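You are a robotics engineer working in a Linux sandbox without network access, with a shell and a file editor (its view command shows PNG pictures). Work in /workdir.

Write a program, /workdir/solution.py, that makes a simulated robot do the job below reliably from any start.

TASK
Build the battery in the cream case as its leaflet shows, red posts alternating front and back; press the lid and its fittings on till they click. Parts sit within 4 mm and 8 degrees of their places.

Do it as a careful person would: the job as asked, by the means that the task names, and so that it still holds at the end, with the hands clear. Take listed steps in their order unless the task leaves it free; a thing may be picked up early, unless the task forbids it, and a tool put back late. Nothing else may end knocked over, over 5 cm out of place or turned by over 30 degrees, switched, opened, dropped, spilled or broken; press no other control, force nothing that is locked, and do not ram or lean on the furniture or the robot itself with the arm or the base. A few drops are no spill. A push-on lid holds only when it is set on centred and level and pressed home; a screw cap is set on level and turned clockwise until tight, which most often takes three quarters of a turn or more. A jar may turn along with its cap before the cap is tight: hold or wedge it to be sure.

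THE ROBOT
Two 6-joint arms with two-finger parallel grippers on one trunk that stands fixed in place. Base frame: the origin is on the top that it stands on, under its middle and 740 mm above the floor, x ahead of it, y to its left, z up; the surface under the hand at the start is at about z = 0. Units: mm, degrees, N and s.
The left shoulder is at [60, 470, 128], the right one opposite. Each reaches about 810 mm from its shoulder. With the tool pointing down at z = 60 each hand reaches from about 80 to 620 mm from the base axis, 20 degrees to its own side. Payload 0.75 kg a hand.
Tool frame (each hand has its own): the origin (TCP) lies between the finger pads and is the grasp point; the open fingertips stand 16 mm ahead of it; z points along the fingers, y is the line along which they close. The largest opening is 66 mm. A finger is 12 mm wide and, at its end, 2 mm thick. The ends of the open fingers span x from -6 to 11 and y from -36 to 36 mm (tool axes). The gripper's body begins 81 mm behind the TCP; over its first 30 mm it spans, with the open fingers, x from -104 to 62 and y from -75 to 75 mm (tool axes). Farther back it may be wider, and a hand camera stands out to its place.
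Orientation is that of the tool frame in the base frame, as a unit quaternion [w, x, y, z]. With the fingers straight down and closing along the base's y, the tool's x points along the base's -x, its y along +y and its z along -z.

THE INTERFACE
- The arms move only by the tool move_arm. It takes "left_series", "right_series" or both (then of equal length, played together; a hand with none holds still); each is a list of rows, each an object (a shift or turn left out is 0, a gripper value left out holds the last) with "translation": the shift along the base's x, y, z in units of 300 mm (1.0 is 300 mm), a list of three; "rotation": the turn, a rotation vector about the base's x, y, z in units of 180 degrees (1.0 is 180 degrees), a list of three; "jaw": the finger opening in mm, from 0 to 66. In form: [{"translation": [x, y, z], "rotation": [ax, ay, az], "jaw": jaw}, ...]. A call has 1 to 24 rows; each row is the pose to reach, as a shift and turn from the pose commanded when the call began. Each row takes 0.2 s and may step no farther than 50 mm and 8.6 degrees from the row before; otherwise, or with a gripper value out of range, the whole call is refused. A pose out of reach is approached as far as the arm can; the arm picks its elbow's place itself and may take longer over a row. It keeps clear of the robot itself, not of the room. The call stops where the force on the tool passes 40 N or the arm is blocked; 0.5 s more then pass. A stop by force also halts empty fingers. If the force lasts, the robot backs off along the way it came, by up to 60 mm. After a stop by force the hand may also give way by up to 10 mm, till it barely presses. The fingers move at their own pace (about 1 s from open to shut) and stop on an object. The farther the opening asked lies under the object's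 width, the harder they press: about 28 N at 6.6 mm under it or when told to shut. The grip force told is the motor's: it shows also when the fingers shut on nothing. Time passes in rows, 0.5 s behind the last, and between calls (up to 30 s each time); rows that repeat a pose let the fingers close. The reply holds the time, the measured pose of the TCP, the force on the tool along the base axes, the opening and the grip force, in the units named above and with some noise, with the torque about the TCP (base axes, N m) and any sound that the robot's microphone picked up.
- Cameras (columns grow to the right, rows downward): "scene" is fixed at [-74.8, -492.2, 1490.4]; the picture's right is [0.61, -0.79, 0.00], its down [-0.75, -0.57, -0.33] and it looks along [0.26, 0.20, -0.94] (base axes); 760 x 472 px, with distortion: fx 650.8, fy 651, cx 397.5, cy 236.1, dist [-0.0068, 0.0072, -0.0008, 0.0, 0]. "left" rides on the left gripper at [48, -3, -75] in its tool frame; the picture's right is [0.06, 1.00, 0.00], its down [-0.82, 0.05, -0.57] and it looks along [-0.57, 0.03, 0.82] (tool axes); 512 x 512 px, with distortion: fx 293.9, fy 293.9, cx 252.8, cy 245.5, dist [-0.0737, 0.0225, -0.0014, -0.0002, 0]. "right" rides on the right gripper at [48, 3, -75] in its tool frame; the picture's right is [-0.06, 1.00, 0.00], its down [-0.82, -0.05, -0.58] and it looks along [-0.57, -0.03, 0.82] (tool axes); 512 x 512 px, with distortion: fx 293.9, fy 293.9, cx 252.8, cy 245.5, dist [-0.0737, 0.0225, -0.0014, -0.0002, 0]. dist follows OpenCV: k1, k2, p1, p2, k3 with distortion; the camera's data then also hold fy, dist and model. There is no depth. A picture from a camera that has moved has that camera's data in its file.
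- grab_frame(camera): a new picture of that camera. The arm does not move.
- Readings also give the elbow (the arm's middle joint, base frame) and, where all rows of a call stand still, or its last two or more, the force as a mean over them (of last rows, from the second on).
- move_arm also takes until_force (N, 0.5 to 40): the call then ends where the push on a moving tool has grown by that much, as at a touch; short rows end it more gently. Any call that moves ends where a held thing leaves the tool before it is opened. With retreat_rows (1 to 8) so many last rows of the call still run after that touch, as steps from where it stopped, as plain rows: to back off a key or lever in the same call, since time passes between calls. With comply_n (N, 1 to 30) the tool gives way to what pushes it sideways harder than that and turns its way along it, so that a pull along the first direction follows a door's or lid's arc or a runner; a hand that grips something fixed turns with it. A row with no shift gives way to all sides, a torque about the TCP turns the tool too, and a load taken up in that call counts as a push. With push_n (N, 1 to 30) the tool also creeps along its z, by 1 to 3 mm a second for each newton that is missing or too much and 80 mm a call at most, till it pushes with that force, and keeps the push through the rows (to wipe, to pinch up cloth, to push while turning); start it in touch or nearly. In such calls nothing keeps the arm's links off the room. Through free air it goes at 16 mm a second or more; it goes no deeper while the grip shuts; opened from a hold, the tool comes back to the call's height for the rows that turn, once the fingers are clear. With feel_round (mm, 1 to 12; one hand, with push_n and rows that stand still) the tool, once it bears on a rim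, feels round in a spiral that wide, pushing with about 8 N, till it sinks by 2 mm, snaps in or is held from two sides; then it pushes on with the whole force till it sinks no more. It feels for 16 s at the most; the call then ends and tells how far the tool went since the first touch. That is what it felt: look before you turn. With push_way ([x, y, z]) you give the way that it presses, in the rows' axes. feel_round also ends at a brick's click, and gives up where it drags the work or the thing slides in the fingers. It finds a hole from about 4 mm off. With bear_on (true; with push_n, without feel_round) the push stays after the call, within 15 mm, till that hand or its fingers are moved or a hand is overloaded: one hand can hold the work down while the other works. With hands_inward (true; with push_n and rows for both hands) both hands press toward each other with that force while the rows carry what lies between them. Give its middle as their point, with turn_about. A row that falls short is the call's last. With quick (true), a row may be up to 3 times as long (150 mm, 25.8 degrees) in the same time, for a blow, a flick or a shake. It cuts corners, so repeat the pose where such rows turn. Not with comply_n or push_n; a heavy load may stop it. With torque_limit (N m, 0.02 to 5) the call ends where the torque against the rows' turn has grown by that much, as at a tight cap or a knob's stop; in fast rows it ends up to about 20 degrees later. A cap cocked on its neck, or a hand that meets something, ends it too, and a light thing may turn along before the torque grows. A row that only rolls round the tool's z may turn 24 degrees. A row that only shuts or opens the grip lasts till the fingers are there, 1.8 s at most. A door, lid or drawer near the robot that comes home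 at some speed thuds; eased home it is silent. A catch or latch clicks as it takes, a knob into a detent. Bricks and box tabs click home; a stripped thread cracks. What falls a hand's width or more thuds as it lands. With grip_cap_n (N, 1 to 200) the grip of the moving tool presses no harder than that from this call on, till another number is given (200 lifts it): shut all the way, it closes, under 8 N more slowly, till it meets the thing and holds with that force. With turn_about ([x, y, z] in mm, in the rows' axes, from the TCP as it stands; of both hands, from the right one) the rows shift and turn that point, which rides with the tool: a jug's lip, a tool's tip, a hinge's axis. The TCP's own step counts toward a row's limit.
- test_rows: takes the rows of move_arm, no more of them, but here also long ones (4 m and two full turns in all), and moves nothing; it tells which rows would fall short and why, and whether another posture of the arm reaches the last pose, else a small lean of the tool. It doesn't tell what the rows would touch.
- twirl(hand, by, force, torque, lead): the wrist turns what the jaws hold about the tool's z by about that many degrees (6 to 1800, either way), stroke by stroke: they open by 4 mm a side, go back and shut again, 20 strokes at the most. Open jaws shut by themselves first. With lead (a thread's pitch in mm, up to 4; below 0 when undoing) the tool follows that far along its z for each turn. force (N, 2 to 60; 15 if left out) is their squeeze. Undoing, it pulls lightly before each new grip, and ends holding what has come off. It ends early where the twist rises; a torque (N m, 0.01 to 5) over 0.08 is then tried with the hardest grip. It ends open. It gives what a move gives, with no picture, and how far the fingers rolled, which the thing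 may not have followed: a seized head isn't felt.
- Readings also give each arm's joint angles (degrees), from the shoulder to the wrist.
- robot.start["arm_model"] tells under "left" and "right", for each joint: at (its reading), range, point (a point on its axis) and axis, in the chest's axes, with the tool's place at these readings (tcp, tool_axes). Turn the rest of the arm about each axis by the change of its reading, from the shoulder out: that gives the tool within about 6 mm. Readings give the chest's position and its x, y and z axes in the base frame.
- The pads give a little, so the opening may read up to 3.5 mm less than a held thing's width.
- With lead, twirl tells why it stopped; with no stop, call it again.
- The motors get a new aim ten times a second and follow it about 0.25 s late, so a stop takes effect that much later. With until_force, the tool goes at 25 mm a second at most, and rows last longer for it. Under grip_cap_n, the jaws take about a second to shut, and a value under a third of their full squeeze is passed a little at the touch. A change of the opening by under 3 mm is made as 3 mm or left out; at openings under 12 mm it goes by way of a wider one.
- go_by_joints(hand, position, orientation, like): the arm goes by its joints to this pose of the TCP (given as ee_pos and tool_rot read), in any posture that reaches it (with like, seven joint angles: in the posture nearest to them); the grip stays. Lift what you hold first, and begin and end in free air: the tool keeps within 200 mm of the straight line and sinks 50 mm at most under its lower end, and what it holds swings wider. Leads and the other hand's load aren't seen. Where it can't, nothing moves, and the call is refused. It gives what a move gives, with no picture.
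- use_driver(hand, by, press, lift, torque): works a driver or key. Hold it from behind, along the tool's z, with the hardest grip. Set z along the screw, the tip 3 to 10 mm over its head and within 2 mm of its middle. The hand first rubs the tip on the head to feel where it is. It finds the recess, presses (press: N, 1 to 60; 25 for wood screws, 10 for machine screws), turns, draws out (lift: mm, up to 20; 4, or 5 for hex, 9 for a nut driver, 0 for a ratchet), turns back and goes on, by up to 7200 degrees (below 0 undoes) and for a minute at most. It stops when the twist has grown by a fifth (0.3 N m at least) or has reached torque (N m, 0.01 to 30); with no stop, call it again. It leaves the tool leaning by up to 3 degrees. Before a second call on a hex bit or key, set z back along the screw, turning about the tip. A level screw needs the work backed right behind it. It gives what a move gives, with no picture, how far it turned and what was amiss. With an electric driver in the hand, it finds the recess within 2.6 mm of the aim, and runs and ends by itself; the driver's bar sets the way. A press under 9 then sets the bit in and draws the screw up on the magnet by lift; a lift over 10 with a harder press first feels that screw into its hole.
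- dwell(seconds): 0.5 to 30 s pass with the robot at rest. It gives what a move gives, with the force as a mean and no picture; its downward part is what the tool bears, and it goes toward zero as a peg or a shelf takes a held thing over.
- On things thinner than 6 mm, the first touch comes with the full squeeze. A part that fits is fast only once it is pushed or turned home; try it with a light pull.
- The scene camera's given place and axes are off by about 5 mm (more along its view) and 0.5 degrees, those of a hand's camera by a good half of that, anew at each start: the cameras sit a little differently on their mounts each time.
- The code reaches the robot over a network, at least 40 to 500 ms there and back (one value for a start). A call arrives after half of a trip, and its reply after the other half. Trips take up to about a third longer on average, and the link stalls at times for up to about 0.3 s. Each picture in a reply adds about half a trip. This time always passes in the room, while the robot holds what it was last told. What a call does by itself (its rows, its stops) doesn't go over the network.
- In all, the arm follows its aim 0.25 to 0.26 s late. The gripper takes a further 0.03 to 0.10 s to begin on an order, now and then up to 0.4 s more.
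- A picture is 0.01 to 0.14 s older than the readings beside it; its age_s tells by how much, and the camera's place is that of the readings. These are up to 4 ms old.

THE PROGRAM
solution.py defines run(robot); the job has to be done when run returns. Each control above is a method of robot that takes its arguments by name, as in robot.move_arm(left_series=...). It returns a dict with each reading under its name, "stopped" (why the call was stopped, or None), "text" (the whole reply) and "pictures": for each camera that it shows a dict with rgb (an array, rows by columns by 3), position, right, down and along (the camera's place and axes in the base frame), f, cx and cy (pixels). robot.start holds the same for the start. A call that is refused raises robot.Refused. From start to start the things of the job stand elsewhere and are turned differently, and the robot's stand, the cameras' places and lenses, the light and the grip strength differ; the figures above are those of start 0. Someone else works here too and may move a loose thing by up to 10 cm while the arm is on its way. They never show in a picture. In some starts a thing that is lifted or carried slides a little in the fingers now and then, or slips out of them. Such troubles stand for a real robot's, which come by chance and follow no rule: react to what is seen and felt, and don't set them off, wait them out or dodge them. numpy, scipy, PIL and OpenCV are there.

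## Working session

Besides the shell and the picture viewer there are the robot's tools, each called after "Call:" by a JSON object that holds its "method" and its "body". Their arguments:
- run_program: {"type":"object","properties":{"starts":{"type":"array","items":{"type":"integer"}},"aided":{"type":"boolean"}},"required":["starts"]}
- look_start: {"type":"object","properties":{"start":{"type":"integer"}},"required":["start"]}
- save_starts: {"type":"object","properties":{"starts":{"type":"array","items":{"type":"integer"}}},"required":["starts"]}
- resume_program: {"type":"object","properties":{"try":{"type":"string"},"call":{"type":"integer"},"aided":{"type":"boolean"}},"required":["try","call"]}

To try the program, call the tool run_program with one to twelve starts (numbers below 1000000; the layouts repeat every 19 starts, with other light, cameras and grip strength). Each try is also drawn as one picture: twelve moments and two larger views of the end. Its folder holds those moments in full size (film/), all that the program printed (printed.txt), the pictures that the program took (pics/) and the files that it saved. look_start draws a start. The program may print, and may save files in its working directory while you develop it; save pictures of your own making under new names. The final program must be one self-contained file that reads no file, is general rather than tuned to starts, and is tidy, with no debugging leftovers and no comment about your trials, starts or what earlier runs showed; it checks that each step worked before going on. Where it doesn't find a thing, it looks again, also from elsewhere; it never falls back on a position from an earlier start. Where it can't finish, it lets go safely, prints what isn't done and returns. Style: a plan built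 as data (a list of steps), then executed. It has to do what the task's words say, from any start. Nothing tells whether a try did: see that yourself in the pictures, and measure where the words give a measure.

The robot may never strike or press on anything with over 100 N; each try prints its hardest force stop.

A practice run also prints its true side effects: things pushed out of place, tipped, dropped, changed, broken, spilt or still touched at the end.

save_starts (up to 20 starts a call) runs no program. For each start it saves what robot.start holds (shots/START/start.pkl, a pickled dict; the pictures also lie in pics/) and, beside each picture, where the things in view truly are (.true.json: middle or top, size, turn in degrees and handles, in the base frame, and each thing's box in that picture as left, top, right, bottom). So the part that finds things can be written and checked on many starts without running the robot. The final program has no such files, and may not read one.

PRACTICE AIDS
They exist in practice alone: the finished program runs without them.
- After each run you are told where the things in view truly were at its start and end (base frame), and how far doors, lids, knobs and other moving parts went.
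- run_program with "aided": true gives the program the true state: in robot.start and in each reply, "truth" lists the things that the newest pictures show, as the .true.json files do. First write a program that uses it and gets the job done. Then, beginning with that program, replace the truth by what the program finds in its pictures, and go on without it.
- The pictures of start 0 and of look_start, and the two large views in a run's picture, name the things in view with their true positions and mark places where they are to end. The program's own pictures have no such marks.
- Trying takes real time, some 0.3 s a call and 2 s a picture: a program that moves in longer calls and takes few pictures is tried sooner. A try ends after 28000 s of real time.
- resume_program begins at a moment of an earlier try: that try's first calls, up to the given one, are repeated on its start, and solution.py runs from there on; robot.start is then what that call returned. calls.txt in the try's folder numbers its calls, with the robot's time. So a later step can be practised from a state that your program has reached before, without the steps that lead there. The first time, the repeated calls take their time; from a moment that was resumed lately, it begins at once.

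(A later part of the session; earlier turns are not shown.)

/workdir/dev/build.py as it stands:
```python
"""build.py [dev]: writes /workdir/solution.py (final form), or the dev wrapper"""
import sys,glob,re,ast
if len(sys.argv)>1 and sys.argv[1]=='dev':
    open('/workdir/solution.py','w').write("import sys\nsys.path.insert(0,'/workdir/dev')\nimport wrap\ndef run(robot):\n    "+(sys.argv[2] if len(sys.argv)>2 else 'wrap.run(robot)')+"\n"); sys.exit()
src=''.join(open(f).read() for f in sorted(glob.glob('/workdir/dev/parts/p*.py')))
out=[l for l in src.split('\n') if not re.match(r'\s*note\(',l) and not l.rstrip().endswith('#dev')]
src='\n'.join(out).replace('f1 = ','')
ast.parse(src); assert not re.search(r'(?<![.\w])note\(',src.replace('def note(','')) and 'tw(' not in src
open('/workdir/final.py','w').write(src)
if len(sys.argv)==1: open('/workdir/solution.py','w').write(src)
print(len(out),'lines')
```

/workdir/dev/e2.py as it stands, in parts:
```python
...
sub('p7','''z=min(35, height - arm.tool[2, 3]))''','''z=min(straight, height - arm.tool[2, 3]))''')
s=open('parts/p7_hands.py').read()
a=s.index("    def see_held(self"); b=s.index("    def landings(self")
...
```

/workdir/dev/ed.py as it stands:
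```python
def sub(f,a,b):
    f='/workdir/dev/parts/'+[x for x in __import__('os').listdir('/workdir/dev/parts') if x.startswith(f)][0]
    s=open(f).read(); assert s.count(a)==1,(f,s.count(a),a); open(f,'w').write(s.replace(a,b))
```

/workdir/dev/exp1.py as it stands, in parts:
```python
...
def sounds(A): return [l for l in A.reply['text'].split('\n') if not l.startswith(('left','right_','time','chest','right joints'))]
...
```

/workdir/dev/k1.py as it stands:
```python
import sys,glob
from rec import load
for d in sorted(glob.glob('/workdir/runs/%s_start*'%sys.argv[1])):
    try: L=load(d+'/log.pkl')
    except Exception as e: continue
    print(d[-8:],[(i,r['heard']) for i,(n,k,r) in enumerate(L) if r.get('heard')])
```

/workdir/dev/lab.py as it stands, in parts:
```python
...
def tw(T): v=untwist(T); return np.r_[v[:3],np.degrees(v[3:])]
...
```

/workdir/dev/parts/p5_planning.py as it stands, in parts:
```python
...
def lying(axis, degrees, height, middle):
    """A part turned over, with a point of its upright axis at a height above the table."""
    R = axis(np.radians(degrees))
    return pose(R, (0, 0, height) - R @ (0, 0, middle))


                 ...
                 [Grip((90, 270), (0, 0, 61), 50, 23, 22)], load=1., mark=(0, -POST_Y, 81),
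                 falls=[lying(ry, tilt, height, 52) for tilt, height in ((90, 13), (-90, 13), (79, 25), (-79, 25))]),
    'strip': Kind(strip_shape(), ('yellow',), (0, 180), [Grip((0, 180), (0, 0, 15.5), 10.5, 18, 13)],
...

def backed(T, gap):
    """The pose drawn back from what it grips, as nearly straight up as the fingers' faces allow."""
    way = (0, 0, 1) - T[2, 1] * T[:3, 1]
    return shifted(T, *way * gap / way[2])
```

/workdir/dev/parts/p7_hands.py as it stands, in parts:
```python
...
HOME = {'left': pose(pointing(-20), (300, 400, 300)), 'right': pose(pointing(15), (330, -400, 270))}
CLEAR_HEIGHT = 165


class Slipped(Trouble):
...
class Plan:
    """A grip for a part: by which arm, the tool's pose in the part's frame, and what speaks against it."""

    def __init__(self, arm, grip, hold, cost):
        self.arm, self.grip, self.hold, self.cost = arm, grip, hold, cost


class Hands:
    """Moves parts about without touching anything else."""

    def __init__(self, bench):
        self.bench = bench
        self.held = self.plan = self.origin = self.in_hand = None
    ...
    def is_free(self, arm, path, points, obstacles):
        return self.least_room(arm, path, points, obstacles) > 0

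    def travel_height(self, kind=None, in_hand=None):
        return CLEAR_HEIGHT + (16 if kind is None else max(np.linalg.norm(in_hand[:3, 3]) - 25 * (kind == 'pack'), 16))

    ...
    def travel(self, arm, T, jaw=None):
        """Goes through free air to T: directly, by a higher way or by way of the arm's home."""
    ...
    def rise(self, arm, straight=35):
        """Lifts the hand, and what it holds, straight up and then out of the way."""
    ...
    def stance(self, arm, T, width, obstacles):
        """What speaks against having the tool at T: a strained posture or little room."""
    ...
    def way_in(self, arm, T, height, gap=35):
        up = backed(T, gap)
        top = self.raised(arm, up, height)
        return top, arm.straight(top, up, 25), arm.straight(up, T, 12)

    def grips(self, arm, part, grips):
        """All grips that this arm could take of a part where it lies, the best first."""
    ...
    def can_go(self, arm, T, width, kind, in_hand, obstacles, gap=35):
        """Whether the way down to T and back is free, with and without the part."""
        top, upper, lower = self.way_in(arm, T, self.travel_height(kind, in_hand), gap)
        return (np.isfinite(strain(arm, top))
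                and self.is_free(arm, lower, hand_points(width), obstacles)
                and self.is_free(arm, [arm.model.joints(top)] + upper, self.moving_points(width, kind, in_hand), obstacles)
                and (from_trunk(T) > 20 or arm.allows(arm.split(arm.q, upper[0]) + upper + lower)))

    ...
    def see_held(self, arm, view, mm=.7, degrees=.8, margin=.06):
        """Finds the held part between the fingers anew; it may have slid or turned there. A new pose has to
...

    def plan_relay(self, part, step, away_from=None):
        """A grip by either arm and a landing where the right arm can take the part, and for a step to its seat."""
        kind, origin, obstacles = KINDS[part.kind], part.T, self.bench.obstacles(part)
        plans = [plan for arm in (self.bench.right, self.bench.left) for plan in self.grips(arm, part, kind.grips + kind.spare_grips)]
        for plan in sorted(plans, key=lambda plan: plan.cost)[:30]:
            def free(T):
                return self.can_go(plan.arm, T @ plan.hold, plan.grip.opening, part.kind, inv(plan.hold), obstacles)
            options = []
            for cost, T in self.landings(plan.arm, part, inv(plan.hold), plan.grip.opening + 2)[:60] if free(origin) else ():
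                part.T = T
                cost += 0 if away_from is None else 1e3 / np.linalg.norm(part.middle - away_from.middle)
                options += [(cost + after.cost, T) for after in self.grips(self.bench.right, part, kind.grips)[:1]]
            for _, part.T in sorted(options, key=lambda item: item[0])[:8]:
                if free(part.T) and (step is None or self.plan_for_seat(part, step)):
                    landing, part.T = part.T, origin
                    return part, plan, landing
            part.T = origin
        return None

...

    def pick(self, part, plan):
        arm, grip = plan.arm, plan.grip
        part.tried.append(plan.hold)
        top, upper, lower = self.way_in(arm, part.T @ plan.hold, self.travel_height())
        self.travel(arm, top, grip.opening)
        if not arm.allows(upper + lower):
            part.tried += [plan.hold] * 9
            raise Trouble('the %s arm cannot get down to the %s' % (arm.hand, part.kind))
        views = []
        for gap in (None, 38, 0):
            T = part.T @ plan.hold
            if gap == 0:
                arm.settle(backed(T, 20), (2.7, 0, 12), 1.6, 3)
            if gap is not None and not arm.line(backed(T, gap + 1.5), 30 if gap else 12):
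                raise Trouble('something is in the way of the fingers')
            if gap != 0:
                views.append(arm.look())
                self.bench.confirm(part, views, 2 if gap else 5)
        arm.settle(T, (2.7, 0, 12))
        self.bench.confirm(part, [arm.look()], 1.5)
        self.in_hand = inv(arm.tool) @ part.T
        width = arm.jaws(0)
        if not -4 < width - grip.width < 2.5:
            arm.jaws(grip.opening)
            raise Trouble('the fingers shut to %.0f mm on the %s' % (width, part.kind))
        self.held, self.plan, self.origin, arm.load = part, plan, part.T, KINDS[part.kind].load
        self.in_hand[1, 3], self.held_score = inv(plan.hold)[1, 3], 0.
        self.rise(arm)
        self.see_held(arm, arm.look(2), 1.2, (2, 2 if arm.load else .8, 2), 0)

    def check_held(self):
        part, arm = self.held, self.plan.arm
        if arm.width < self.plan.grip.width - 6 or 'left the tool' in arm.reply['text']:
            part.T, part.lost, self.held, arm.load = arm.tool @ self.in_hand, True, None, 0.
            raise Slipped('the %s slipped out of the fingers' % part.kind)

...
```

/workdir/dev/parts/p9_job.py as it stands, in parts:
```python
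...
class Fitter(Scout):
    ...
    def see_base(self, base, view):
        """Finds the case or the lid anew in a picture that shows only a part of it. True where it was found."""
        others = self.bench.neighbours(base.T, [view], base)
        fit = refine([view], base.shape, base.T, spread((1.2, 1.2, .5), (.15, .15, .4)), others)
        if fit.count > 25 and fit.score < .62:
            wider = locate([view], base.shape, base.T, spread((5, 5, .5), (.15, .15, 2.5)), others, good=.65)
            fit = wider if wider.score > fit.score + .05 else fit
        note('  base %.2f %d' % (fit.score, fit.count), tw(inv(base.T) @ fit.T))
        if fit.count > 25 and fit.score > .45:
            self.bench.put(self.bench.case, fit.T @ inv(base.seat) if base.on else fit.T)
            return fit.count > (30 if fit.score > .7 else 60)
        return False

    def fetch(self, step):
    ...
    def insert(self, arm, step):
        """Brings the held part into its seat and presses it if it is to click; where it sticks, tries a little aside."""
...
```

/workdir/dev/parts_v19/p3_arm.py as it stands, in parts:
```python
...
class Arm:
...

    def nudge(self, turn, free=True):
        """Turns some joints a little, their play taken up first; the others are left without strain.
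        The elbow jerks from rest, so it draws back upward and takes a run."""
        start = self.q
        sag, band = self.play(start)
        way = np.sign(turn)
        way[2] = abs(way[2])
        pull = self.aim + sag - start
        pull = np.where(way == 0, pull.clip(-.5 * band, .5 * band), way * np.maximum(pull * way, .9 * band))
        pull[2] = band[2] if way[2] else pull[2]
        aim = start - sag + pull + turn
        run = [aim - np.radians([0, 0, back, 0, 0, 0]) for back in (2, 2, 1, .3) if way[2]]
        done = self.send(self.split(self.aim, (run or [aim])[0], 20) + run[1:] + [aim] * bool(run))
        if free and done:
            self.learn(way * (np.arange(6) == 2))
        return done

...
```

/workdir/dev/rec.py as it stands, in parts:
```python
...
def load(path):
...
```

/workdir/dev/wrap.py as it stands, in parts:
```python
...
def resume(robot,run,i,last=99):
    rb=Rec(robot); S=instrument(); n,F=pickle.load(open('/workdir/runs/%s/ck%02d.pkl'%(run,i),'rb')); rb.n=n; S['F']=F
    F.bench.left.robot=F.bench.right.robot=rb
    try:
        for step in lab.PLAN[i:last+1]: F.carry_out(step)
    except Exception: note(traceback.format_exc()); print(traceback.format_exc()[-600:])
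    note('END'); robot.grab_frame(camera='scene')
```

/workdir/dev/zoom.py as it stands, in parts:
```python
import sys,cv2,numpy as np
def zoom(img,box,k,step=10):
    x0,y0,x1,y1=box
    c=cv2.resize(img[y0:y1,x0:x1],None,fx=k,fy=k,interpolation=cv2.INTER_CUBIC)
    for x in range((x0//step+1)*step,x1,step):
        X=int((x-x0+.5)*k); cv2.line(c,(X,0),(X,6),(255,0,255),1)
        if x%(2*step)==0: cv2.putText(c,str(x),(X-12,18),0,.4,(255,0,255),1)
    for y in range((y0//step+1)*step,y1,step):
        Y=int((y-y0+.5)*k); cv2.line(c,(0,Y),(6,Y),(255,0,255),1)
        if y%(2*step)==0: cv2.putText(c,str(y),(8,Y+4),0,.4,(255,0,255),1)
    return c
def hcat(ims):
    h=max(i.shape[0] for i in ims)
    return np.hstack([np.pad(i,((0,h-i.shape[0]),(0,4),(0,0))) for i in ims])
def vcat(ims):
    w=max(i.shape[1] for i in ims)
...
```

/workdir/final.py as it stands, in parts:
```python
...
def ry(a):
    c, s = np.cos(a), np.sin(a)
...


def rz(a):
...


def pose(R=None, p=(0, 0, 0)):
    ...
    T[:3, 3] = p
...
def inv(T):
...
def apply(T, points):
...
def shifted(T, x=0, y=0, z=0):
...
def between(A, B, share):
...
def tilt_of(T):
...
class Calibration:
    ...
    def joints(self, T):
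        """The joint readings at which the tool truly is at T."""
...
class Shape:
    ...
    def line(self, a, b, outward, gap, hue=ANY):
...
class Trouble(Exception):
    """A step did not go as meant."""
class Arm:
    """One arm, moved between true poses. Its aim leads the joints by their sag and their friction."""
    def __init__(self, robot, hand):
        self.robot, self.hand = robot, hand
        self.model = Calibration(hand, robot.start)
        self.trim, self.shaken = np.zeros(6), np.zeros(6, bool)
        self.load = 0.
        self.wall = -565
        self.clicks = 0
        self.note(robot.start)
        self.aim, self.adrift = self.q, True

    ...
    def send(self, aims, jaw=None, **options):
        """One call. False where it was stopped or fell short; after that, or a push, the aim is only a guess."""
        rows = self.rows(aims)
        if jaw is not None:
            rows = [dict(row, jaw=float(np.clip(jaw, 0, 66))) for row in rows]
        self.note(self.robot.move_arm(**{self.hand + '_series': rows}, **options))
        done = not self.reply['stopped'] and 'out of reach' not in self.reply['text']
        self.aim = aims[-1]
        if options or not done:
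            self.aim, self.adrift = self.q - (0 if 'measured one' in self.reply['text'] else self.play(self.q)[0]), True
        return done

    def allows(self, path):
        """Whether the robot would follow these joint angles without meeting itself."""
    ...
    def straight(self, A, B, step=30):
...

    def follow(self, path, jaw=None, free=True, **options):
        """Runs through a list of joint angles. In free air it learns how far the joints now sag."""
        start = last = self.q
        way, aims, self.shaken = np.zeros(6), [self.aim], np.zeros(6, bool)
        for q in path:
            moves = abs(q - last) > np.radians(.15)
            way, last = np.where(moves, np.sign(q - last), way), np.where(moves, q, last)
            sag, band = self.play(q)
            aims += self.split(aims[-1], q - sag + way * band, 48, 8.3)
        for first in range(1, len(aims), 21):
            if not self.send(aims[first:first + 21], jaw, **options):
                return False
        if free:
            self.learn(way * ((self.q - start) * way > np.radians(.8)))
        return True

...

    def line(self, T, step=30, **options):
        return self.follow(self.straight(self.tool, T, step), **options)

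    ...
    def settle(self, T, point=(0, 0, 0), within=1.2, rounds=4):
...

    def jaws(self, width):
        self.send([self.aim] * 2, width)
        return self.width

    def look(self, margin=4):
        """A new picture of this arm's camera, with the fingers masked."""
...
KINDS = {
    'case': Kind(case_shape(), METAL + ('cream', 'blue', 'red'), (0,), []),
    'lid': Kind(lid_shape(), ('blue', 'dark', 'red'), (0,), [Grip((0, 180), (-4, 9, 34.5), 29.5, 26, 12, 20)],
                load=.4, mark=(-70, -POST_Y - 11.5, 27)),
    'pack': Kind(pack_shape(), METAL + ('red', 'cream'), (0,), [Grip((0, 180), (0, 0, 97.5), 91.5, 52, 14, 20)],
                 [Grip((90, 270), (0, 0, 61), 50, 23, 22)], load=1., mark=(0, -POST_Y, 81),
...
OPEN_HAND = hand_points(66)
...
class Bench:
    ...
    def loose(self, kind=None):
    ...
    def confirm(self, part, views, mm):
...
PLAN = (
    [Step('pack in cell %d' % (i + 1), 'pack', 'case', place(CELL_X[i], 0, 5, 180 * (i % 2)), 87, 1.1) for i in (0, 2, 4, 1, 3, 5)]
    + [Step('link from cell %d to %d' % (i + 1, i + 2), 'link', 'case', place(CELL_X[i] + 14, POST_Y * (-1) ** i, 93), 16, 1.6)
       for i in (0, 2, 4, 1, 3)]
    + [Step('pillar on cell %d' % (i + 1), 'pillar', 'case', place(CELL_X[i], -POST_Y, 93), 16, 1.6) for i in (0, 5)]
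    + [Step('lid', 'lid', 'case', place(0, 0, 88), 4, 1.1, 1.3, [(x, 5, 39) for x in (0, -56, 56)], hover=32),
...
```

Call:
{"method": "run_program", "body": {"starts": [8,10], "aided": true}}

```text
start 8: the program ran to its end; ended at 1191 s after 862 calls; force stops 0; side effects: none; picture: runs/023_start8/film.png
truly, at the start (base frame, mm): empty battery case middle [276.0, -132.0, 46.0], turned -92.0 degrees; plate pack middle [136.0, 219.0, 52.0], turned -20.0 degrees; plate pack middle [494.0, 175.0, 52.0], turned -24.0 degrees; plate pack middle [101.0, -78.0, 52.0], turned 19.0 degrees; plate pack middle [371.0, 184.0, 60.0], turned -90.0 degrees; plate pack middle [481.0, 80.0, 52.0], turned 170.0 degrees; plate pack middle [371.0, 60.0, 60.0], turned -90.0 degrees; cell link middle [381.0, -231.0, 5.0], turned 177.0 degrees; cell link middle [371.0, -402.0, 5.0], turned 113.0 degrees; cell link middle [489.0, -362.0, 5.0], turned -26.0 degrees; cell link middle [289.0, -481.0, 5.0], turned -88.0 degrees; cell link middle [189.0, -57.0, 5.0], turned -41.0 degrees; terminal pillar middle [110.0, -160.0, 20.0], turned -180.0 degrees; terminal pillar middle [242.0, 3.0, 20.0], turned -21.0 degrees; blue battery lid middle [456.0, -85.0, 20.0], turned -92.0 degrees; yellow vent strip middle [22.0, -269.0, 10.0], turned -159.0 degrees
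truly, at the end (base frame, mm): empty battery case middle [276.0, -132.0, 46.0], turned -92.0 degrees; plate pack middle [278.0, -90.0, 57.0], turned 88.0 degrees; plate pack middle [273.0, -202.0, 57.0], turned 87.0 degrees; plate pack middle [278.0, -61.0, 57.0], turned -92.0 degrees; plate pack middle [276.0, -146.0, 57.0], turned 88.0 degrees; plate pack middle [275.0, -174.0, 57.0], turned -92.0 degrees; plate pack middle [277.0, -118.0, 57.0], turned -92.0 degrees; cell link middle [253.0, -158.0, 98.0], turned 88.0 degrees; cell link middle [300.0, -76.0, 98.0], turned -92.0 degrees; cell link middle [256.0, -103.0, 98.0], turned 88.0 degrees; terminal pillar middle [257.0, -60.0, 113.0], turned -32.0 degrees; terminal pillar middle [252.0, -201.0, 113.0], turned 37.0 degrees; blue battery lid middle [276.0, -132.0, 108.0], turned -92.0 degrees; yellow vent strip middle [287.0, -90.0, 129.0], turned 87.0 degrees; yellow vent strip middle [284.0, -174.0, 129.0], turned 88.0 degrees; green charge eye middle [250.0, -145.0, 127.0], turned 17.0 degrees
The battery is built.

start 10: the program ran to its end; ended at 627 s after 508 calls; force stops 0; side effects: none; picture: runs/023_start10/film.png
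truly, at the start (base frame, mm): empty battery case middle [273.0, -110.0, 46.0], turned -90.0 degrees; plate pack middle [164.0, 249.0, 52.0], turned -96.0 degrees; plate pack middle [113.0, 180.0, 52.0], turned -159.0 degrees; plate pack middle [118.0, -257.0, 52.0], turned 111.0 degrees; plate pack middle [423.0, 256.0, 52.0], turned 107.0 degrees; plate pack middle [168.0, -53.0, 52.0], turned -93.0 degrees; plate pack middle [520.0, 169.0, 52.0], turned -108.0 degrees; cell link middle [213.0, -239.0, 5.0], turned -17.0 degrees; cell link middle [336.0, -401.0, 5.0], turned -152.0 degrees; cell link middle [475.0, -392.0, 5.0], turned 168.0 degrees; cell link middle [251.0, -301.0, 5.0], turned -158.0 degrees; cell link middle [351.0, -136.0, 5.0], turned -151.0 degrees; terminal pillar middle [403.0, -383.0, 20.0], turned 82.0 degrees; terminal pillar middle [155.0, -194.0, 20.0], turned -65.0 degrees; blue battery lid middle [439.0, -96.0, 20.0], turned -92.0 degrees; yellow vent strip middle [431.0, -289.0, 10.0], turned 87.0 degrees
truly, at the end (base frame, mm): empty battery case middle [273.0, -110.0, 46.0], turned -90.0 degrees; plate pack middle [272.0, -68.0, 57.0], turned 90.0 degrees; plate pack middle [274.0, -152.0, 57.0], turned -90.0 degrees; plate pack middle [273.0, -39.0, 57.0], turned -90.0 degrees; plate pack middle [274.0, -123.0, 57.0], turned 90.0 degrees; plate pack middle [273.0, -95.0, 57.0], turned -90.0 degrees; plate pack middle [102.0, -116.0, 12.0], turned 40.0 degrees; cell link middle [213.0, -239.0, 5.0], turned -17.0 degrees; cell link middle [336.0, -401.0, 5.0], turned -152.0 degrees; cell link middle [475.0, -392.0, 5.0], turned 168.0 degrees; cell link middle [251.0, -301.0, 5.0], turned -158.0 degrees; cell link middle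 [351.0, -136.0, 5.0], turned -151.0 degrees; terminal pillar middle [403.0, -383.0, 20.0], turned 82.0 degrees; terminal pillar middle [155.0, -194.0, 20.0], turned -65.0 degrees; blue battery lid middle [439.0, -96.0, 20.0], turned -92.0 degrees; yellow vent strip middle [431.0, -289.0, 10.0], turned 87.0 degrees
Stopped: no pack can be gripped where it lies. Not done: pack in cell 6, link from cell 1 to 2, link from cell 3 to 4, link from cell 5 to 6, link from cell 2 to 3, link from cell 4 to 5, pillar on cell 1, pillar on cell 6, lid, charge eye, vent strip at the + end, vent strip at the - end, red cap, black cap.
```

```bash
cd /workdir/dev
python3 st.py 023; python3 k1.py 023; grep -h "TROUBLE\|relay\|find\|stock" ../runs/023_start10/notes.txt | tail -n 14 | cut -c1-190; grep TROUBLE ../runs/023_start8/notes.txt; grep -A32 "STEP 13" ../runs/023_start8/notes.txt | cut -c1-130
```

```text
pack iters [0, 3, 3, 3, 3, 3, 3, 3, 3, 6, 6, 6] t 72 hits 11 miss []
    lowered |xy| [1.1 1.4 1.5] z [-0.9 -0.4  0.2  0.6]
link iters [2, 2, 3, 3, 3] t 37 hits 5 miss []
    lowered |xy| [0.5 1.1 1.1] z [-0.4 -0.4 -0.1 -0.1]
pillar iters [3, 3] t 36 hits 2 miss []
    lowered |xy| [0.9 1.1 1.1] z [-0.9 -0.2  0.4  0.5]
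lid iters [5] t 40 hits 1 miss []
    lowered |xy| [0.9 0.9 0.9] z [1.2 1.2 1.2 1.2]
charge iters [3] t 32 hits 1 miss []
    lowered |xy| [0.8 0.8 0.8] z [2.8 2.8 2.8 2.8]
vent iters [4, 5] t 50 hits 2 miss []
    lowered |xy| [0.2 1.7 2.1] z [-0.4  4.1  4.2  4.2]
cap iters [3, 3] t 52 hits 2 miss []
    lowered |xy| [1.4 2.  2.2] z [-5.3 -3.1 -1.3 -0.8]
_start10 []
3_start8 [(683, 'snap'), (712, 'snap'), (744, 'snap'), (791, 'snap'), (821, 'snap'), (853, 'snap')]
 362  458    find pack 0.34 0.29 70 [ 316.84 -100.8    -4.34  -10.75    2.23  175.81]
 362  458    find pack 0.31 0.34 34 [279.76 -26.24  -3.57   5.2   -5.97  87.21]
 362  458    find pack 0.43 0.29 527 [503.19 363.25   4.15   1.03  -8.35   6.18]
 362  458    find pack 0.29 0.33 57 [317.05 -83.08  -8.6    2.13  -3.16   9.98]
 362  458    find pack 0.17 0.16 144 [483.92  39.69   3.65  -1.99   1.37 -73.35]
 362  458    find pack 0.29 0.23 743 [319.18 256.15 -12.68  -4.41  -3.3  -46.8 ]
 362  458    find pack 0.37 0.32 532 [494.75 353.24  -0.37  -6.77  -4.99  25.11]
 362  458    find pack 0.28 0.5 67 [ 315.45  -69.12   -2.32    9.93    0.98 -178.99]
 362  458    find pack 0.29 0.24 322 [279.92 -14.11  -5.01  -1.23   0.33 -88.05]
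 362  458    find pack 0.29 0.26 736 [308.46 222.92 -17.63   6.31  -6.51 178.42]
 362  458    find pack 0.64 0.6 225 [142.25 -86.64   9.96  32.47 -85.34  29.54]
 362  458   relay pack [425.47 251.13  -1.4    0.42  -0.3  107.04] left 52 180 [ 152.    8.    0.   -0.   -0. -120.]
 431  562 TROUBLE pack in cell 6 no pack can be gripped where it lies
 505  620 TROUBLE pack in cell 6 no pack can be gripped where it lies
 245  357 TROUBLE pack in cell 5 the pack is not where it was
 653  916 STEP 13 lid cpu 70
 653  916   direct [454.29 -90.19  -0.36   0.1    0.09 -92.77] 1.1 160
 656  920 confirm lid 0.79 254 [ 0.25 -0.04 -0.05 -0.08 -0.1  -0.03]
 658  922 confirm lid 0.79 479 [ 0.06 -0.07  0.02  0.01 -0.07 -0.01]
 663  926 confirm lid 0.75 231 [-0.12 -0.07  0.49  0.04 -0.03 -0.04]
 666  931   held 0.30 -> 0.78 [-0.58  0.36  0.07  0.21 -0.34  0.01]
 668  932   base 0.87 41 [ 0.34  0.23 -0.09 -0.   -0.   -0.03]
 671  936   base 0.00 0 [0. 0. 0. 0. 0. 0.]
 671  936   see 0.76 [ 0.33 -1.65 33.57 -0.16  0.05  0.19]
 673  939   base 0.00 0 [0. 0. 0. 0. 0. 0.]
 673  939   see 0.77 [-0.27  0.61 31.48  2.75  3.47  0.26]
 675  943   base 0.00 0 [0. 0. 0. 0. 0. 0.]
 675  943   see 0.76 [-1.67  0.92 31.74  2.71  3.75 -0.24]
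 676  943   base 0.00 0 [0. 0. 0. 0. 0. 0.]
 676  943   see 0.76 [-1.67  0.92 31.74  2.71  3.75 -0.24]
 678  945   base 0.00 0 [0. 0. 0. 0. 0. 0.]
 678  945   see 0.77 [-0.44  0.25  5.48  0.43  0.65 -0.24]
 679  946   sunk 2.7 [-2.7, -3.0, 6.1]
 681  947   lowered 0.79 [-0.83  0.21  1.19 -0.12  0.25 -0.24] [2.4, 1.6, 8.4] None
 682  949    press 12 [-1.8, -0.4, 11.7] [ 0.36  0.23  0.03 -0.12 -0.14  0.  ] 0
 683  950    press 19 [-1.6, 0.3, 20.2] [ 0.74  0.18  0.78 -0.1   0.1  -0.07] 1
 688  956   base 0.81 289 [-0.11  0.22  0.06  0.01  0.02 -0.15]
 688  956   inspect 0.82 289 [-0.04  0.03 -0.01  0.05  0.06 -0.01]
 688  956 STEP 14 charge eye cpu 71
 688  956   direct [ 385.48 -341.05    0.03   -0.02   -0.01   -0.  ] 0.0 180
 691  959 confirm eye 0.58 46 [-0.21 -0.43  0.    0.02 -0.01  0.  ]
 693  962 confirm eye 0.6 100 [ 0.24  0.15  0.09  0.05 -0.04  0.  ]
 697  965 confirm eye 0.51 54 [ 0.05 -0.26 -0.11  0.03 -0.03 -0.  ]
 700  970   held 0.05 -> 0.30 [-1.03  0.33 -0.41  0.08  0.   -0.01]
 702  973   held 0.49 -> 0.56 [-0.18  0.01 -0.13 -0.04 -0.11  0.  ]
 702  973   base 0.83 176 [ 0.05 -0.17  0.02 -0.01 -0.    0.03]
 704  974   held 0.51 -> 0.58 [ 0.82  0.15 -1.48  0.03  0.09 -0.02]
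 704  974   base 0.79 133 [-0.04 -0.09  0.22 -0.01 -0.03  0.02]
```

```bash
cd /workdir/dev; grep -n "STEP\|relay\|direct\|stock\|TROUBLE" ../runs/023_start10/notes.txt | cut -c1-170; grep "find pack" ../runs/023_start10/notes.txt | head -9 | cut -c1-120; cut -c1-150 ../runs/023_start10/printed.txt | head -5
```

```text
51: 129  168 STEP 0 pack in cell 1 cpu 36
52: 129  168   direct [ 115.41 -260.71   -0.82   -0.06    0.34  111.1 ] 1.3 160
74: 166  230 STEP 1 pack in cell 3 cpu 38
75: 166  230   direct [167.9  -57.46  -0.14   0.05  -0.2  -92.99] 0.0 180
92: 196  258 STEP 2 pack in cell 5 cpu 39
93: 196  258   relay pack [ 113.58  177.13   -0.61    0.14    0.48 -159.25] left 23 180 [184.  -8.   0.  -0.  -0. -90.]
99: 218  285   direct [183.92  -8.47   0.31  -0.22   0.27 -90.12] 0.3 180
115: 246  317 STEP 3 pack in cell 2 cpu 43
116: 248  317   relay pack [165.56 246.39  -0.85   0.25   0.5  -97.01] left 52 180 [152.   8.   0.   0.   0. -60.]
122: 270  343   direct [150.69   8.9    0.     0.01   0.38 -60.23] 0.5 170
150: 313  397 STEP 4 pack in cell 4 cpu 48
151: 313  397   relay pack [ 522.42  162.74   -2.07    0.4     0.19 -108.2 ] left 23 170 [152. -24.   0.   0.   0. 120.]
158: 336  428   direct [152.03 -26.19   0.17   0.2   -0.02 120.11] 0.2 180
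162: 353  448 TROUBLE pack in cell 4 the pack slipped out of the fingers
180: 362  458   relay pack [425.47 251.13  -1.4    0.42  -0.3  107.04] left 52 180 [ 152.    8.    0.   -0.   -0. -120.]
186: 387  505   direct [ 152.6    10.11   -0.62   -0.33   -0.4  -120.14] 0.6 180
214: 431  562 STEP 5 pack in cell 6 cpu 75
215: 431  562 TROUBLE pack in cell 6 no pack can be gripped where it lies
216: 505  620 TROUBLE pack in cell 6 no pack can be gripped where it lies
 129  168    find pack 0.72 0.68 1070 [ 113.58  177.13   -0.61    0.14    0.48 -159.25]
 129  168    find pack 0.69 0.64 977 [167.9  -57.46  -0.14   0.05  -0.2  -92.99]
 129  168    find pack 0.65 0.65 952 [165.56 246.39  -0.85   0.25   0.5  -97.01]
 129  168    find pack 0.58 0.71 1073 [ 522.42  162.74   -2.07    0.4     0.19 -108.2 ]
 129  168    find pack 0.53 0.68 1100 [425.47 251.13  -1.4    0.42  -0.3  107.04]
 129  168    find pack 0.41 0.27 866 [497.4  369.15   3.43   2.42  -0.45  19.53]
 129  168    find pack 0.41 0.35 1033 [ 147.37 -229.86    0.96    1.5    -1.37  -21.04]
 129  168    find pack 0.52 0.67 1050 [ 115.41 -260.71   -0.82   -0.06    0.34  111.1 ]
 362  458    find pack 0.39 0.26 658 [319.26 281.87   1.69   3.13  -4.57 -15.65]
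Stopped: no pack can be gripped where it lies. Not done: pack in cell 6, link from cell 1 to 2, link from cell 3 to 4, link from cell 5 to 6, link fro
```

View /workdir/runs/023_start10/film.png

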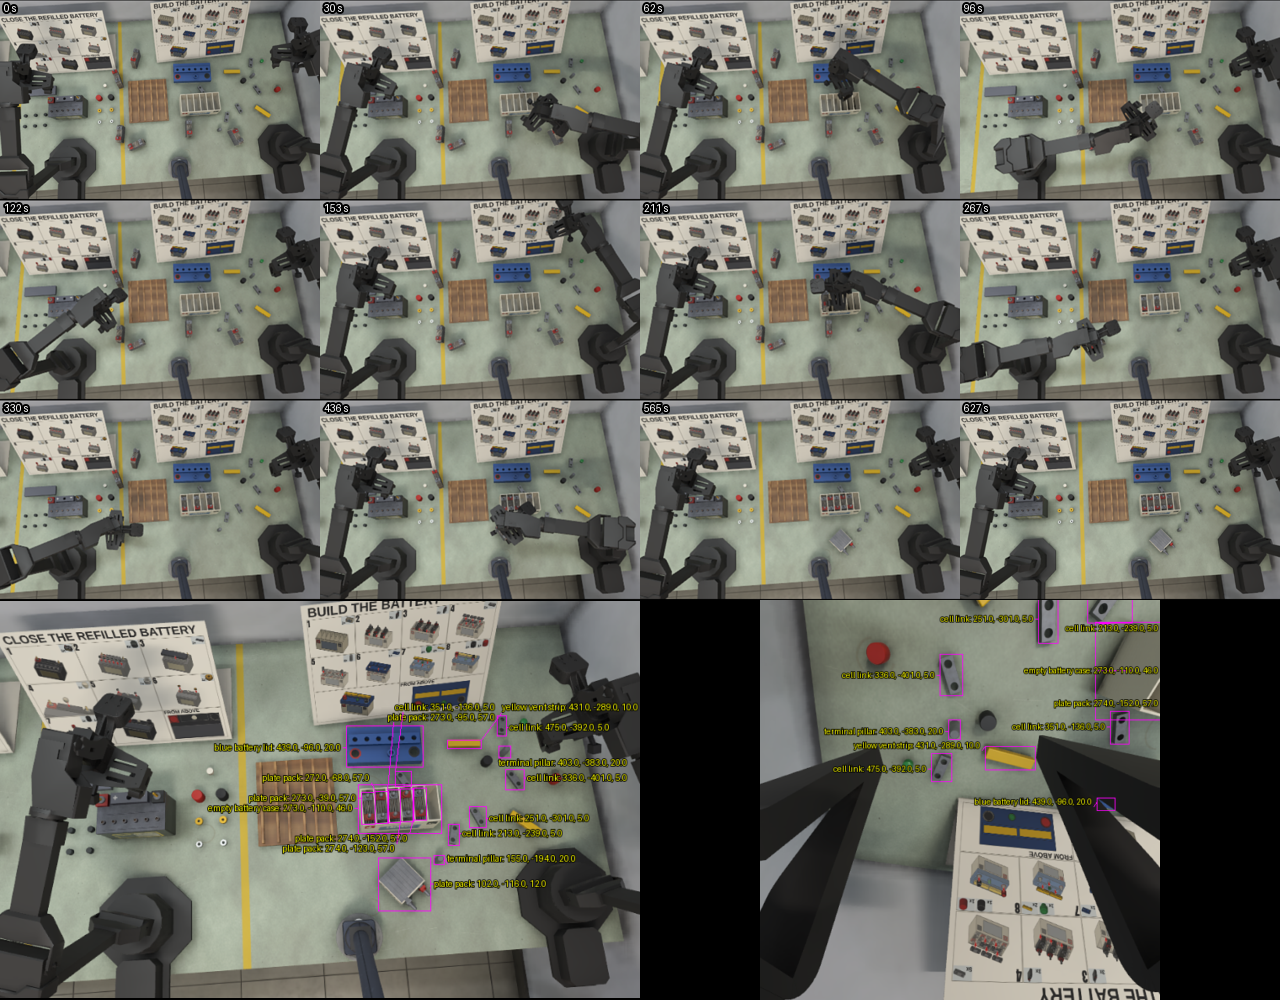

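```bash
cd /workdir/dev; cat f5.py | head -20; python3 f5.py 023_start10 347 354 | cut -c1-260; python3 - <<'E'
from rec import load
L=load('/workdir/runs/023_start10/log.pkl'); print(L[353][2]['text'][:300])
import json,pickle
for s in (11,15):
    t=json.load(open(__import__('glob').glob('/workdir/shots/%d/pics/*scene.true.json'%s)[0]))
    t=t if isinstance(t,list) else t.get('things',t)
    print(s,[(x.get('name'),x.get('middle'),x.get('size')) for x in t if 'pack' in str(x.get('name')) and x['middle'][2]<45])
E
```

```text
from lab import *
L=load('/workdir/runs/'+sys.argv[1]+'/log.pkl'); a,b=int(sys.argv[2]),int(sys.argv[3]); h=sys.argv[4] if len(sys.argv)>4 else 'right'
off=int(os.environ.get('OFF',0))
for i,(n,k,r) in enumerate(L):
    i+=off
    if a<=i<b and 'time' in r and h+'_ee_pos' in r:
        rows=k.get(h+'_series',[]); c=[t for t in r.get('truth',[]) if 'case' in t['name']]
        print(i,n[:4],len(rows),(np.array(rows[-1]['translation'])*300).round(1) if rows else '',r[h+'_ee_pos'],np.delete(r[h+'_joint angles'],2),r[h+'_wrist_force'],r[h+'_width'],r['stopped'] or '',r.get('heard',''),'OOR' if 'out of reach' in r['text'] else '',(c[0]['centre'][:2],c[0]['yaw']) if c else '')
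347 move 1 [0.6 2.5 2.7] [148.0, -24.9, 108.5] [ 77.4  20.2  85.4   3.4  72.9 131.1] [-0.7, -2.1, 1.9] 65.9    ([273.0, -110.0], -90.0)
348 move 1 [-0.3 -0.2  7.8] [147.5, -24.5, 108.6] [ 77.4  20.2  85.4   3.5  72.9 131.1] [1.5, 5.3, -1.2] 65.9    ([273.0, -110.0], -90.0)
349 move 1 [ 1.6 -0.3  1. ] [148.1, -24.6, 108.6] [ 77.3  20.2  85.4   3.5  72.9 131.4] [1.5, 4.6, -3.1] 65.9    ([273.0, -110.0], -90.0)
350 move 1 [-1.2  0.2  1. ] [148.2, -24.6, 108.6] [ 77.3  20.2  85.4   3.4  72.9 131.5] [1.6, 6.6, -1.9] 65.9    ([273.0, -110.0], -90.0)
352 move 2 [0. 0. 0.] [148.4, -24.9, 108.7] [ 77.3  20.2  85.4   3.5  72.9 131.5] [0.9, 4.8, -0.2] 51.5    ([273.0, -110.0], -90.0)
353 move 7 [ -1.2  -2.5 136.7] [147.4, -24.7, 228.4] [ 77.4  17.6  66.3   3.5  93.8 131.9] [1.2, 4.6, 3.7] 0.0 stopped in row 7 (right hand): the held thing left the tool; the commanded pose is now the measured one   ([273.0, -110.0], -90.0)
time: 448.4
left_ee_pos: [297.2, 400.8, 302.4]
left_tool_rot: [0.007, 0.132, 0.991, -0.034]
left_wrist_force: [0.4, 0.7, 1.6]
left_moment: [-0.05, 0.04, -0.01]
left_width: 45.0
left_gripper_force: 0.1
left_joint angles: [13.1, -20.4, 0.0, 96.5, 4.0, 102.7, -1.1]
left_elbow: [12.8, 481.1, 429.9]
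righTraceback (most recent call last):
  File "<stdin>", line 7, in <module>
KeyError: 'middle'
```

```bash
cd /workdir/dev; grep -n "options" parts/p3*; cat > e3.py <<'E'
from ed import sub
sub('p3','''after that, or a push, the aim is only a guess."""''','''after that the aim is only a guess."""''')
sub('p3','''        if options or not done:''','''        if not done:''')
sub('p3','''free=True, **options):''','''free=True):''')
sub('p3','''jaw, **options):
                return False''','''jaw):
                return False''')
sub('p3','''    def line(self, T, step=30, **options):
        return self.follow(self.straight(self.tool, T, step), **options)''','''    def line(self, T, step=30, free=True):
        return self.follow(self.straight(self.tool, T, step), free=free)''')
sub('p3','''    def jaws(self, width):
        self.send([self.aim] * 2, width)''','''    def jaws(self, width, force=200):
        self.send([self.aim] * 2, width, **({} if force == self.squeeze else {'grip_cap_n': force}))
        self.squeeze = force''')
sub('p3','''        self.load = 0.
''','''        self.load, self.squeeze = 0., 200
''')
sub('p5','''                 falls=[lying(ry, tilt, height, 52) for tilt, height in ((90, 13), (-90, 13), (79, 25), (-79, 25))]),''',
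'''                 falls=[lying(ry, side * tilt, height, 52) for tilt, height in ((90, 13), (79, 24), (58, 38), (30, 51)) for side in (-1, 1)]),''')
sub('p5','''def backed(T, gap):''','''def swing(A, B, point, share):
    """A pose on the way from A to B, on which a point of theirs goes straight."""
    return between(A @ pose(p=point), B @ pose(p=point), share) @ inv(pose(p=point))


def tipped_up(T, share=1.):
    """A fallen pack's pose as it is tipped upright over its lower edge."""
    edge = np.array([-11.5 * np.sign(T[2, 0]), 0, 0])
    R = rz(np.arctan2(-T[0, 1], T[1, 1]))
    return swing(T, pose(R, apply(T, edge) - R @ edge), edge, share)


def backed(T, gap):''')
sub('p7','''    """A grip for a part: by which arm, the tool's pose in the part's frame, and what speaks against it."""

    def __init__(self, arm, grip, hold, cost):
        self.arm, self.grip, self.hold, self.cost = arm, grip, hold, cost
''','''    """A grip for a part: by which arm, the tool's pose in the part's frame, and what speaks against it.
    A fallen pack is taken by another hold at first, and turns between the pads from that."""

    def __init__(self, arm, grip, hold, cost):
        self.arm, self.grip, self.hold, self.first, self.cost = arm, grip, hold, hold, cost

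    def arc(self, T, sink=0.):
        """The joint angles by which the pack that lies at T is tipped upright."""
        return [self.arm.model.joints(shifted(tipped_up(T, share) @ swing(self.first, self.hold, PADS, share), z=-sink * share))
                for share in np.linspace(0, 1, 17)[1:]]
''')
sub('p7','''CLEAR_HEIGHT = 165
''','''CLEAR_HEIGHT = 165
PADS = np.array([2.7, 0, 11])
''')
sub('p7','''    def plan_relay(self, part, step, away_from=None):
        """A grip by either arm and a landing where the right arm can take the part, and for a step to its seat."""
        kind, origin, obstacles = KINDS[part.kind], part.T, self.bench.obstacles(part)
        plans = [plan for arm in (self.bench.right, self.bench.left) for plan in self.grips(arm, part, kind.grips + kind.spare_grips)]
''','''    def rightings(self, arm, part):
        """The ways to take a fallen pack by its posts from above and tip it upright."""
        lies, obstacles, found = part.T, self.bench.obstacles(part), []
        part.T = upright = tipped_up(lies)
        plans, part.T = self.grips(arm, part, KINDS[part.kind].grips), lies
        for plan in plans:
            turns = [(upright @ plan.hold)[:3, :3] @ ry(np.radians(lean)) for lean in (0, -15, 15, -30, 30)]
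            tools = [pose(R, apply(lies, (0, 0, 98.5)) - R @ PADS) for R in turns]
            costs = [self.stance(arm, T, 68, obstacles) + (180 - tilt_of(T)) ** 2 / 200 + 10 * (tilt_of(inv(lies) @ T) < 85) for T in tools]
            T = tools[np.argmin(costs)]
            plan.first, plan.cost = inv(lies) @ T, plan.cost + min(costs)
            if np.isfinite(plan.cost) and self.can_go(arm, T, 66, None, None, obstacles) and self.is_free(arm, plan.arc(lies), OPEN_HAND, obstacles):
                found.append(plan)
        return found

    def plan_relay(self, part, step, away_from=None):
        """A grip by either arm and a landing where the right arm can take the part, and for a step to its seat."""
        kind, origin, obstacles = KINDS[part.kind], part.T, self.bench.obstacles(part)
        tips = part.kind == 'pack' and tilt_of(origin) > 22
        plans = [plan for arm in (self.bench.right, self.bench.left)
                 for plan in (self.rightings(arm, part) if tips else self.grips(arm, part, kind.grips + kind.spare_grips))]
''')
sub('p7','''[:60] if free(origin) else ():''','''[:60] if free(tipped_up(origin) if tips else origin) else ():''')
s=open('parts/p7_hands.py').read()
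a=s.index("    def pick(self"); b=s.index("    def check_held(self")
s=s[:a]+'''    def reach(self, part, plan):
        """Brings the open fingers down round a part, looking on the way where it is."""
        arm, views = plan.arm, []
        part.tried.append(plan.hold)
        top, upper, lower = self.way_in(arm, part.T @ plan.first, self.travel_height())
        self.travel(arm, top, plan.grip.opening)
        if not arm.allows(upper + lower):
            part.tried += [plan.hold] * 9
            raise Trouble('the %s arm cannot get down to the %s' % (arm.hand, part.kind))
        for mm, gap, pace in ((5, 39.5, 30), (2, 1.5, 12)):
            views.append(arm.look())
            self.bench.confirm(part, views, mm)
            if gap < 20:
                arm.settle(backed(part.T @ plan.first, 20), PADS, 1.6, 3)
            if not arm.line(backed(part.T @ plan.first, gap), pace):
                raise Trouble('something is in the way of the fingers')
        arm.settle(part.T @ plan.first, PADS)
        self.bench.confirm(part, views[1:] * (plan.first is not plan.hold) + [arm.look()], 1.5)

    def pick(self, part, plan):
        arm, grip, tips = plan.arm, plan.grip, plan.first is not plan.hold
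        self.reach(part, plan)
        self.in_hand = inv(arm.tool) @ part.T
        width = arm.jaws(0, 9 if tips else 200)
        if not -4 < width - grip.width < 2.5:
            arm.jaws(grip.opening)
            raise Trouble('the fingers shut to %.0f mm on the %s' % (width, part.kind))
        self.held, self.plan, self.origin = part, plan, part.T
        if tips:
            arm.follow(plan.arc(part.T, 1.5), free=False)
            self.in_hand = inv(plan.hold)
            self.check_held()
            arm.look(2) #dev
            arm.jaws(0)
        self.in_hand[1, 3], self.held_score, arm.load = inv(plan.hold)[1, 3], 0., KINDS[part.kind].load
        self.rise(arm)
        self.see_held(arm, arm.look(2), 1.2, (2, 2 if arm.load else .8, 2), 0)

'''+s[b:]
open('parts/p7_hands.py','w').write(s)
E
python3 e3.py; cat > k2.py <<'E'
from lab import *
import lab
run,i=sys.argv[1],int(sys.argv[2])
n,F=pickle.load(open('/workdir/runs/%s/ck%02d.pkl'%(run,i),'rb')); lab.Arm.allows=lambda s,p:True
for p in F.bench.loose(PLAN[i].kind):
    t=time.time(); r=F.plan_relay(p,PLAN[i]); print(n,tw(p.T),tilt_of(p.T),r and (r[1].arm.hand,r[1].cost,tilt_of(p.T@r[1].first),tilt_of(r[1].hold),tw(r[2])),time.time()-t)
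E
python3 k2.py 023_start10 5; python3 build.py dev "wrap.resume(robot,'023_start10',5,5)"
```

```text
72:    def send(self, aims, jaw=None, **options):
77:        self.note(self.robot.move_arm(**{self.hand + '_series': rows}, **options))
80:        if options or not done:
111:    def follow(self, path, jaw=None, free=True, **options):
121:            if not self.send(aims[first:first + 21], jaw, **options):
134:    def line(self, T, step=30, **options):
135:        return self.follow(self.straight(self.tool, T, step), **options)
431 [142.25 -86.64   9.96  32.47 -85.34  29.54] 89.95815985623373 ('right', np.float64(0.0025631875403318684), np.float64(180.0), np.float64(180.0), array([ 344., -264.,    0.,    0.,    0.,    0.])) 5.412344455718994
```

```bash
cd /workdir/dev; sed -i 's/^    F.bench.left.robot=F.bench.right.robot=rb$/    F.bench.left.robot=F.bench.right.robot=rb\n    for a in (F.bench.left,F.bench.right): a.__dict__.setdefault("squeeze",200)/' wrap.py; cat show.py
```

```text
"""show.py RUN call call ... : pictures with the believed parts drawn"""
from lab import *
from rec import load as _l
def views(run):
    L=load('/workdir/runs/'+run+'/log.pkl'); R=load('/workdir/runs/'+run+'/views.pkl') if 0 else []
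    with open('/workdir/runs/'+run+'/views.pkl','rb') as f:
        while True:
            try: R.append(pickle.load(f))
            except Exception: break
    first=[i for i,(n,k,r) in enumerate(L) if n=='grab_frame' and k['camera']!='scene'][0]; off=R[0][0]-first; out={}
    for n,h,T,eye,w,m,parts in R:
        r=L[n-off][2]; p=r['pictures'][h]; v=View(p,T); v.mask_fingers(eye,w,m); v.hand=h; v.parts=parts; v.truth=r.get('truth'); v.eye=eye; v.picture=p; out[n]=v
    return out
if __name__=='__main__':
    V=views(sys.argv[1]); ims=[]; k=float(os.environ.get('K',1)); plain=os.environ.get('PLAIN')
    for c in map(int,sys.argv[2:]):
        n=min(V,key=lambda n:abs(n-c)); v=V[n]
        items=[(KINDS[kd].shape,T) for kd,T,lost,on,held in v.parts if T is not None and not lost and np.linalg.norm(T[:3,3]-v.T[:3,3])<420]
        im=draw(v,items,k,crop=False) if items and not plain else cv2.resize(np.array(v.rgb),None,fx=k,fy=k)
        im=np.ascontiguousarray(im); cv2.putText(im,str(n),(5,20),0,.7,(255,0,0),2); ims.append(im)
    per=int(os.environ.get('PER',3)); save(vcat([hcat(ims[i:i+per]) for i in range(0,len(ims),per)]))
```

Call:
{"method": "resume_program", "body": {"try": "023_start10", "call": 431, "aided": true}}

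```text
start 10: the program ran to its end; ended at 646 s after 65 calls; force stops 0; side effects: none; picture: runs/024_start10/film.png
truly, at the start (base frame, mm): empty battery case middle [273.0, -110.0, 46.0], turned -90.0 degrees; plate pack middle [164.0, 249.0, 52.0], turned -96.0 degrees; plate pack middle [113.0, 180.0, 52.0], turned -159.0 degrees; plate pack middle [118.0, -257.0, 52.0], turned 111.0 degrees; plate pack middle [423.0, 256.0, 52.0], turned 107.0 degrees; plate pack middle [168.0, -53.0, 52.0], turned -93.0 degrees; plate pack middle [520.0, 169.0, 52.0], turned -108.0 degrees; cell link middle [213.0, -239.0, 5.0], turned -17.0 degrees; cell link middle [336.0, -401.0, 5.0], turned -152.0 degrees; cell link middle [475.0, -392.0, 5.0], turned 168.0 degrees; cell link middle [251.0, -301.0, 5.0], turned -158.0 degrees; cell link middle [351.0, -136.0, 5.0], turned -151.0 degrees; terminal pillar middle [403.0, -383.0, 20.0], turned 82.0 degrees; terminal pillar middle [155.0, -194.0, 20.0], turned -65.0 degrees; blue battery lid middle [439.0, -96.0, 20.0], turned -92.0 degrees; yellow vent strip middle [431.0, -289.0, 10.0], turned 87.0 degrees
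truly, at the end (base frame, mm): empty battery case middle [273.0, -110.0, 46.0], turned -90.0 degrees; plate pack middle [272.0, -68.0, 57.0], turned 90.0 degrees; plate pack middle [274.0, -152.0, 57.0], turned -90.0 degrees; plate pack middle [273.0, -39.0, 57.0], turned -90.0 degrees; plate pack middle [274.0, -123.0, 57.0], turned 90.0 degrees; plate pack middle [273.0, -95.0, 57.0], turned -90.0 degrees; plate pack middle [273.0, -179.0, 57.0], turned 90.0 degrees; cell link middle [213.0, -239.0, 5.0], turned -17.0 degrees; cell link middle [336.0, -401.0, 5.0], turned -152.0 degrees; cell link middle [251.0, -301.0, 5.0], turned -158.0 degrees; cell link middle [351.0, -136.0, 5.0], turned -151.0 degrees; terminal pillar middle [403.0, -383.0, 20.0], turned 82.0 degrees; terminal pillar middle [155.0, -194.0, 20.0], turned -65.0 degrees; blue battery lid middle [439.0, -96.0, 20.0], turned -92.0 degrees; yellow vent strip middle [431.0, -289.0, 10.0], turned 87.0 degrees; yellow vent strip middle [227.0, -406.0, 10.0], turned 50.0 degrees
```

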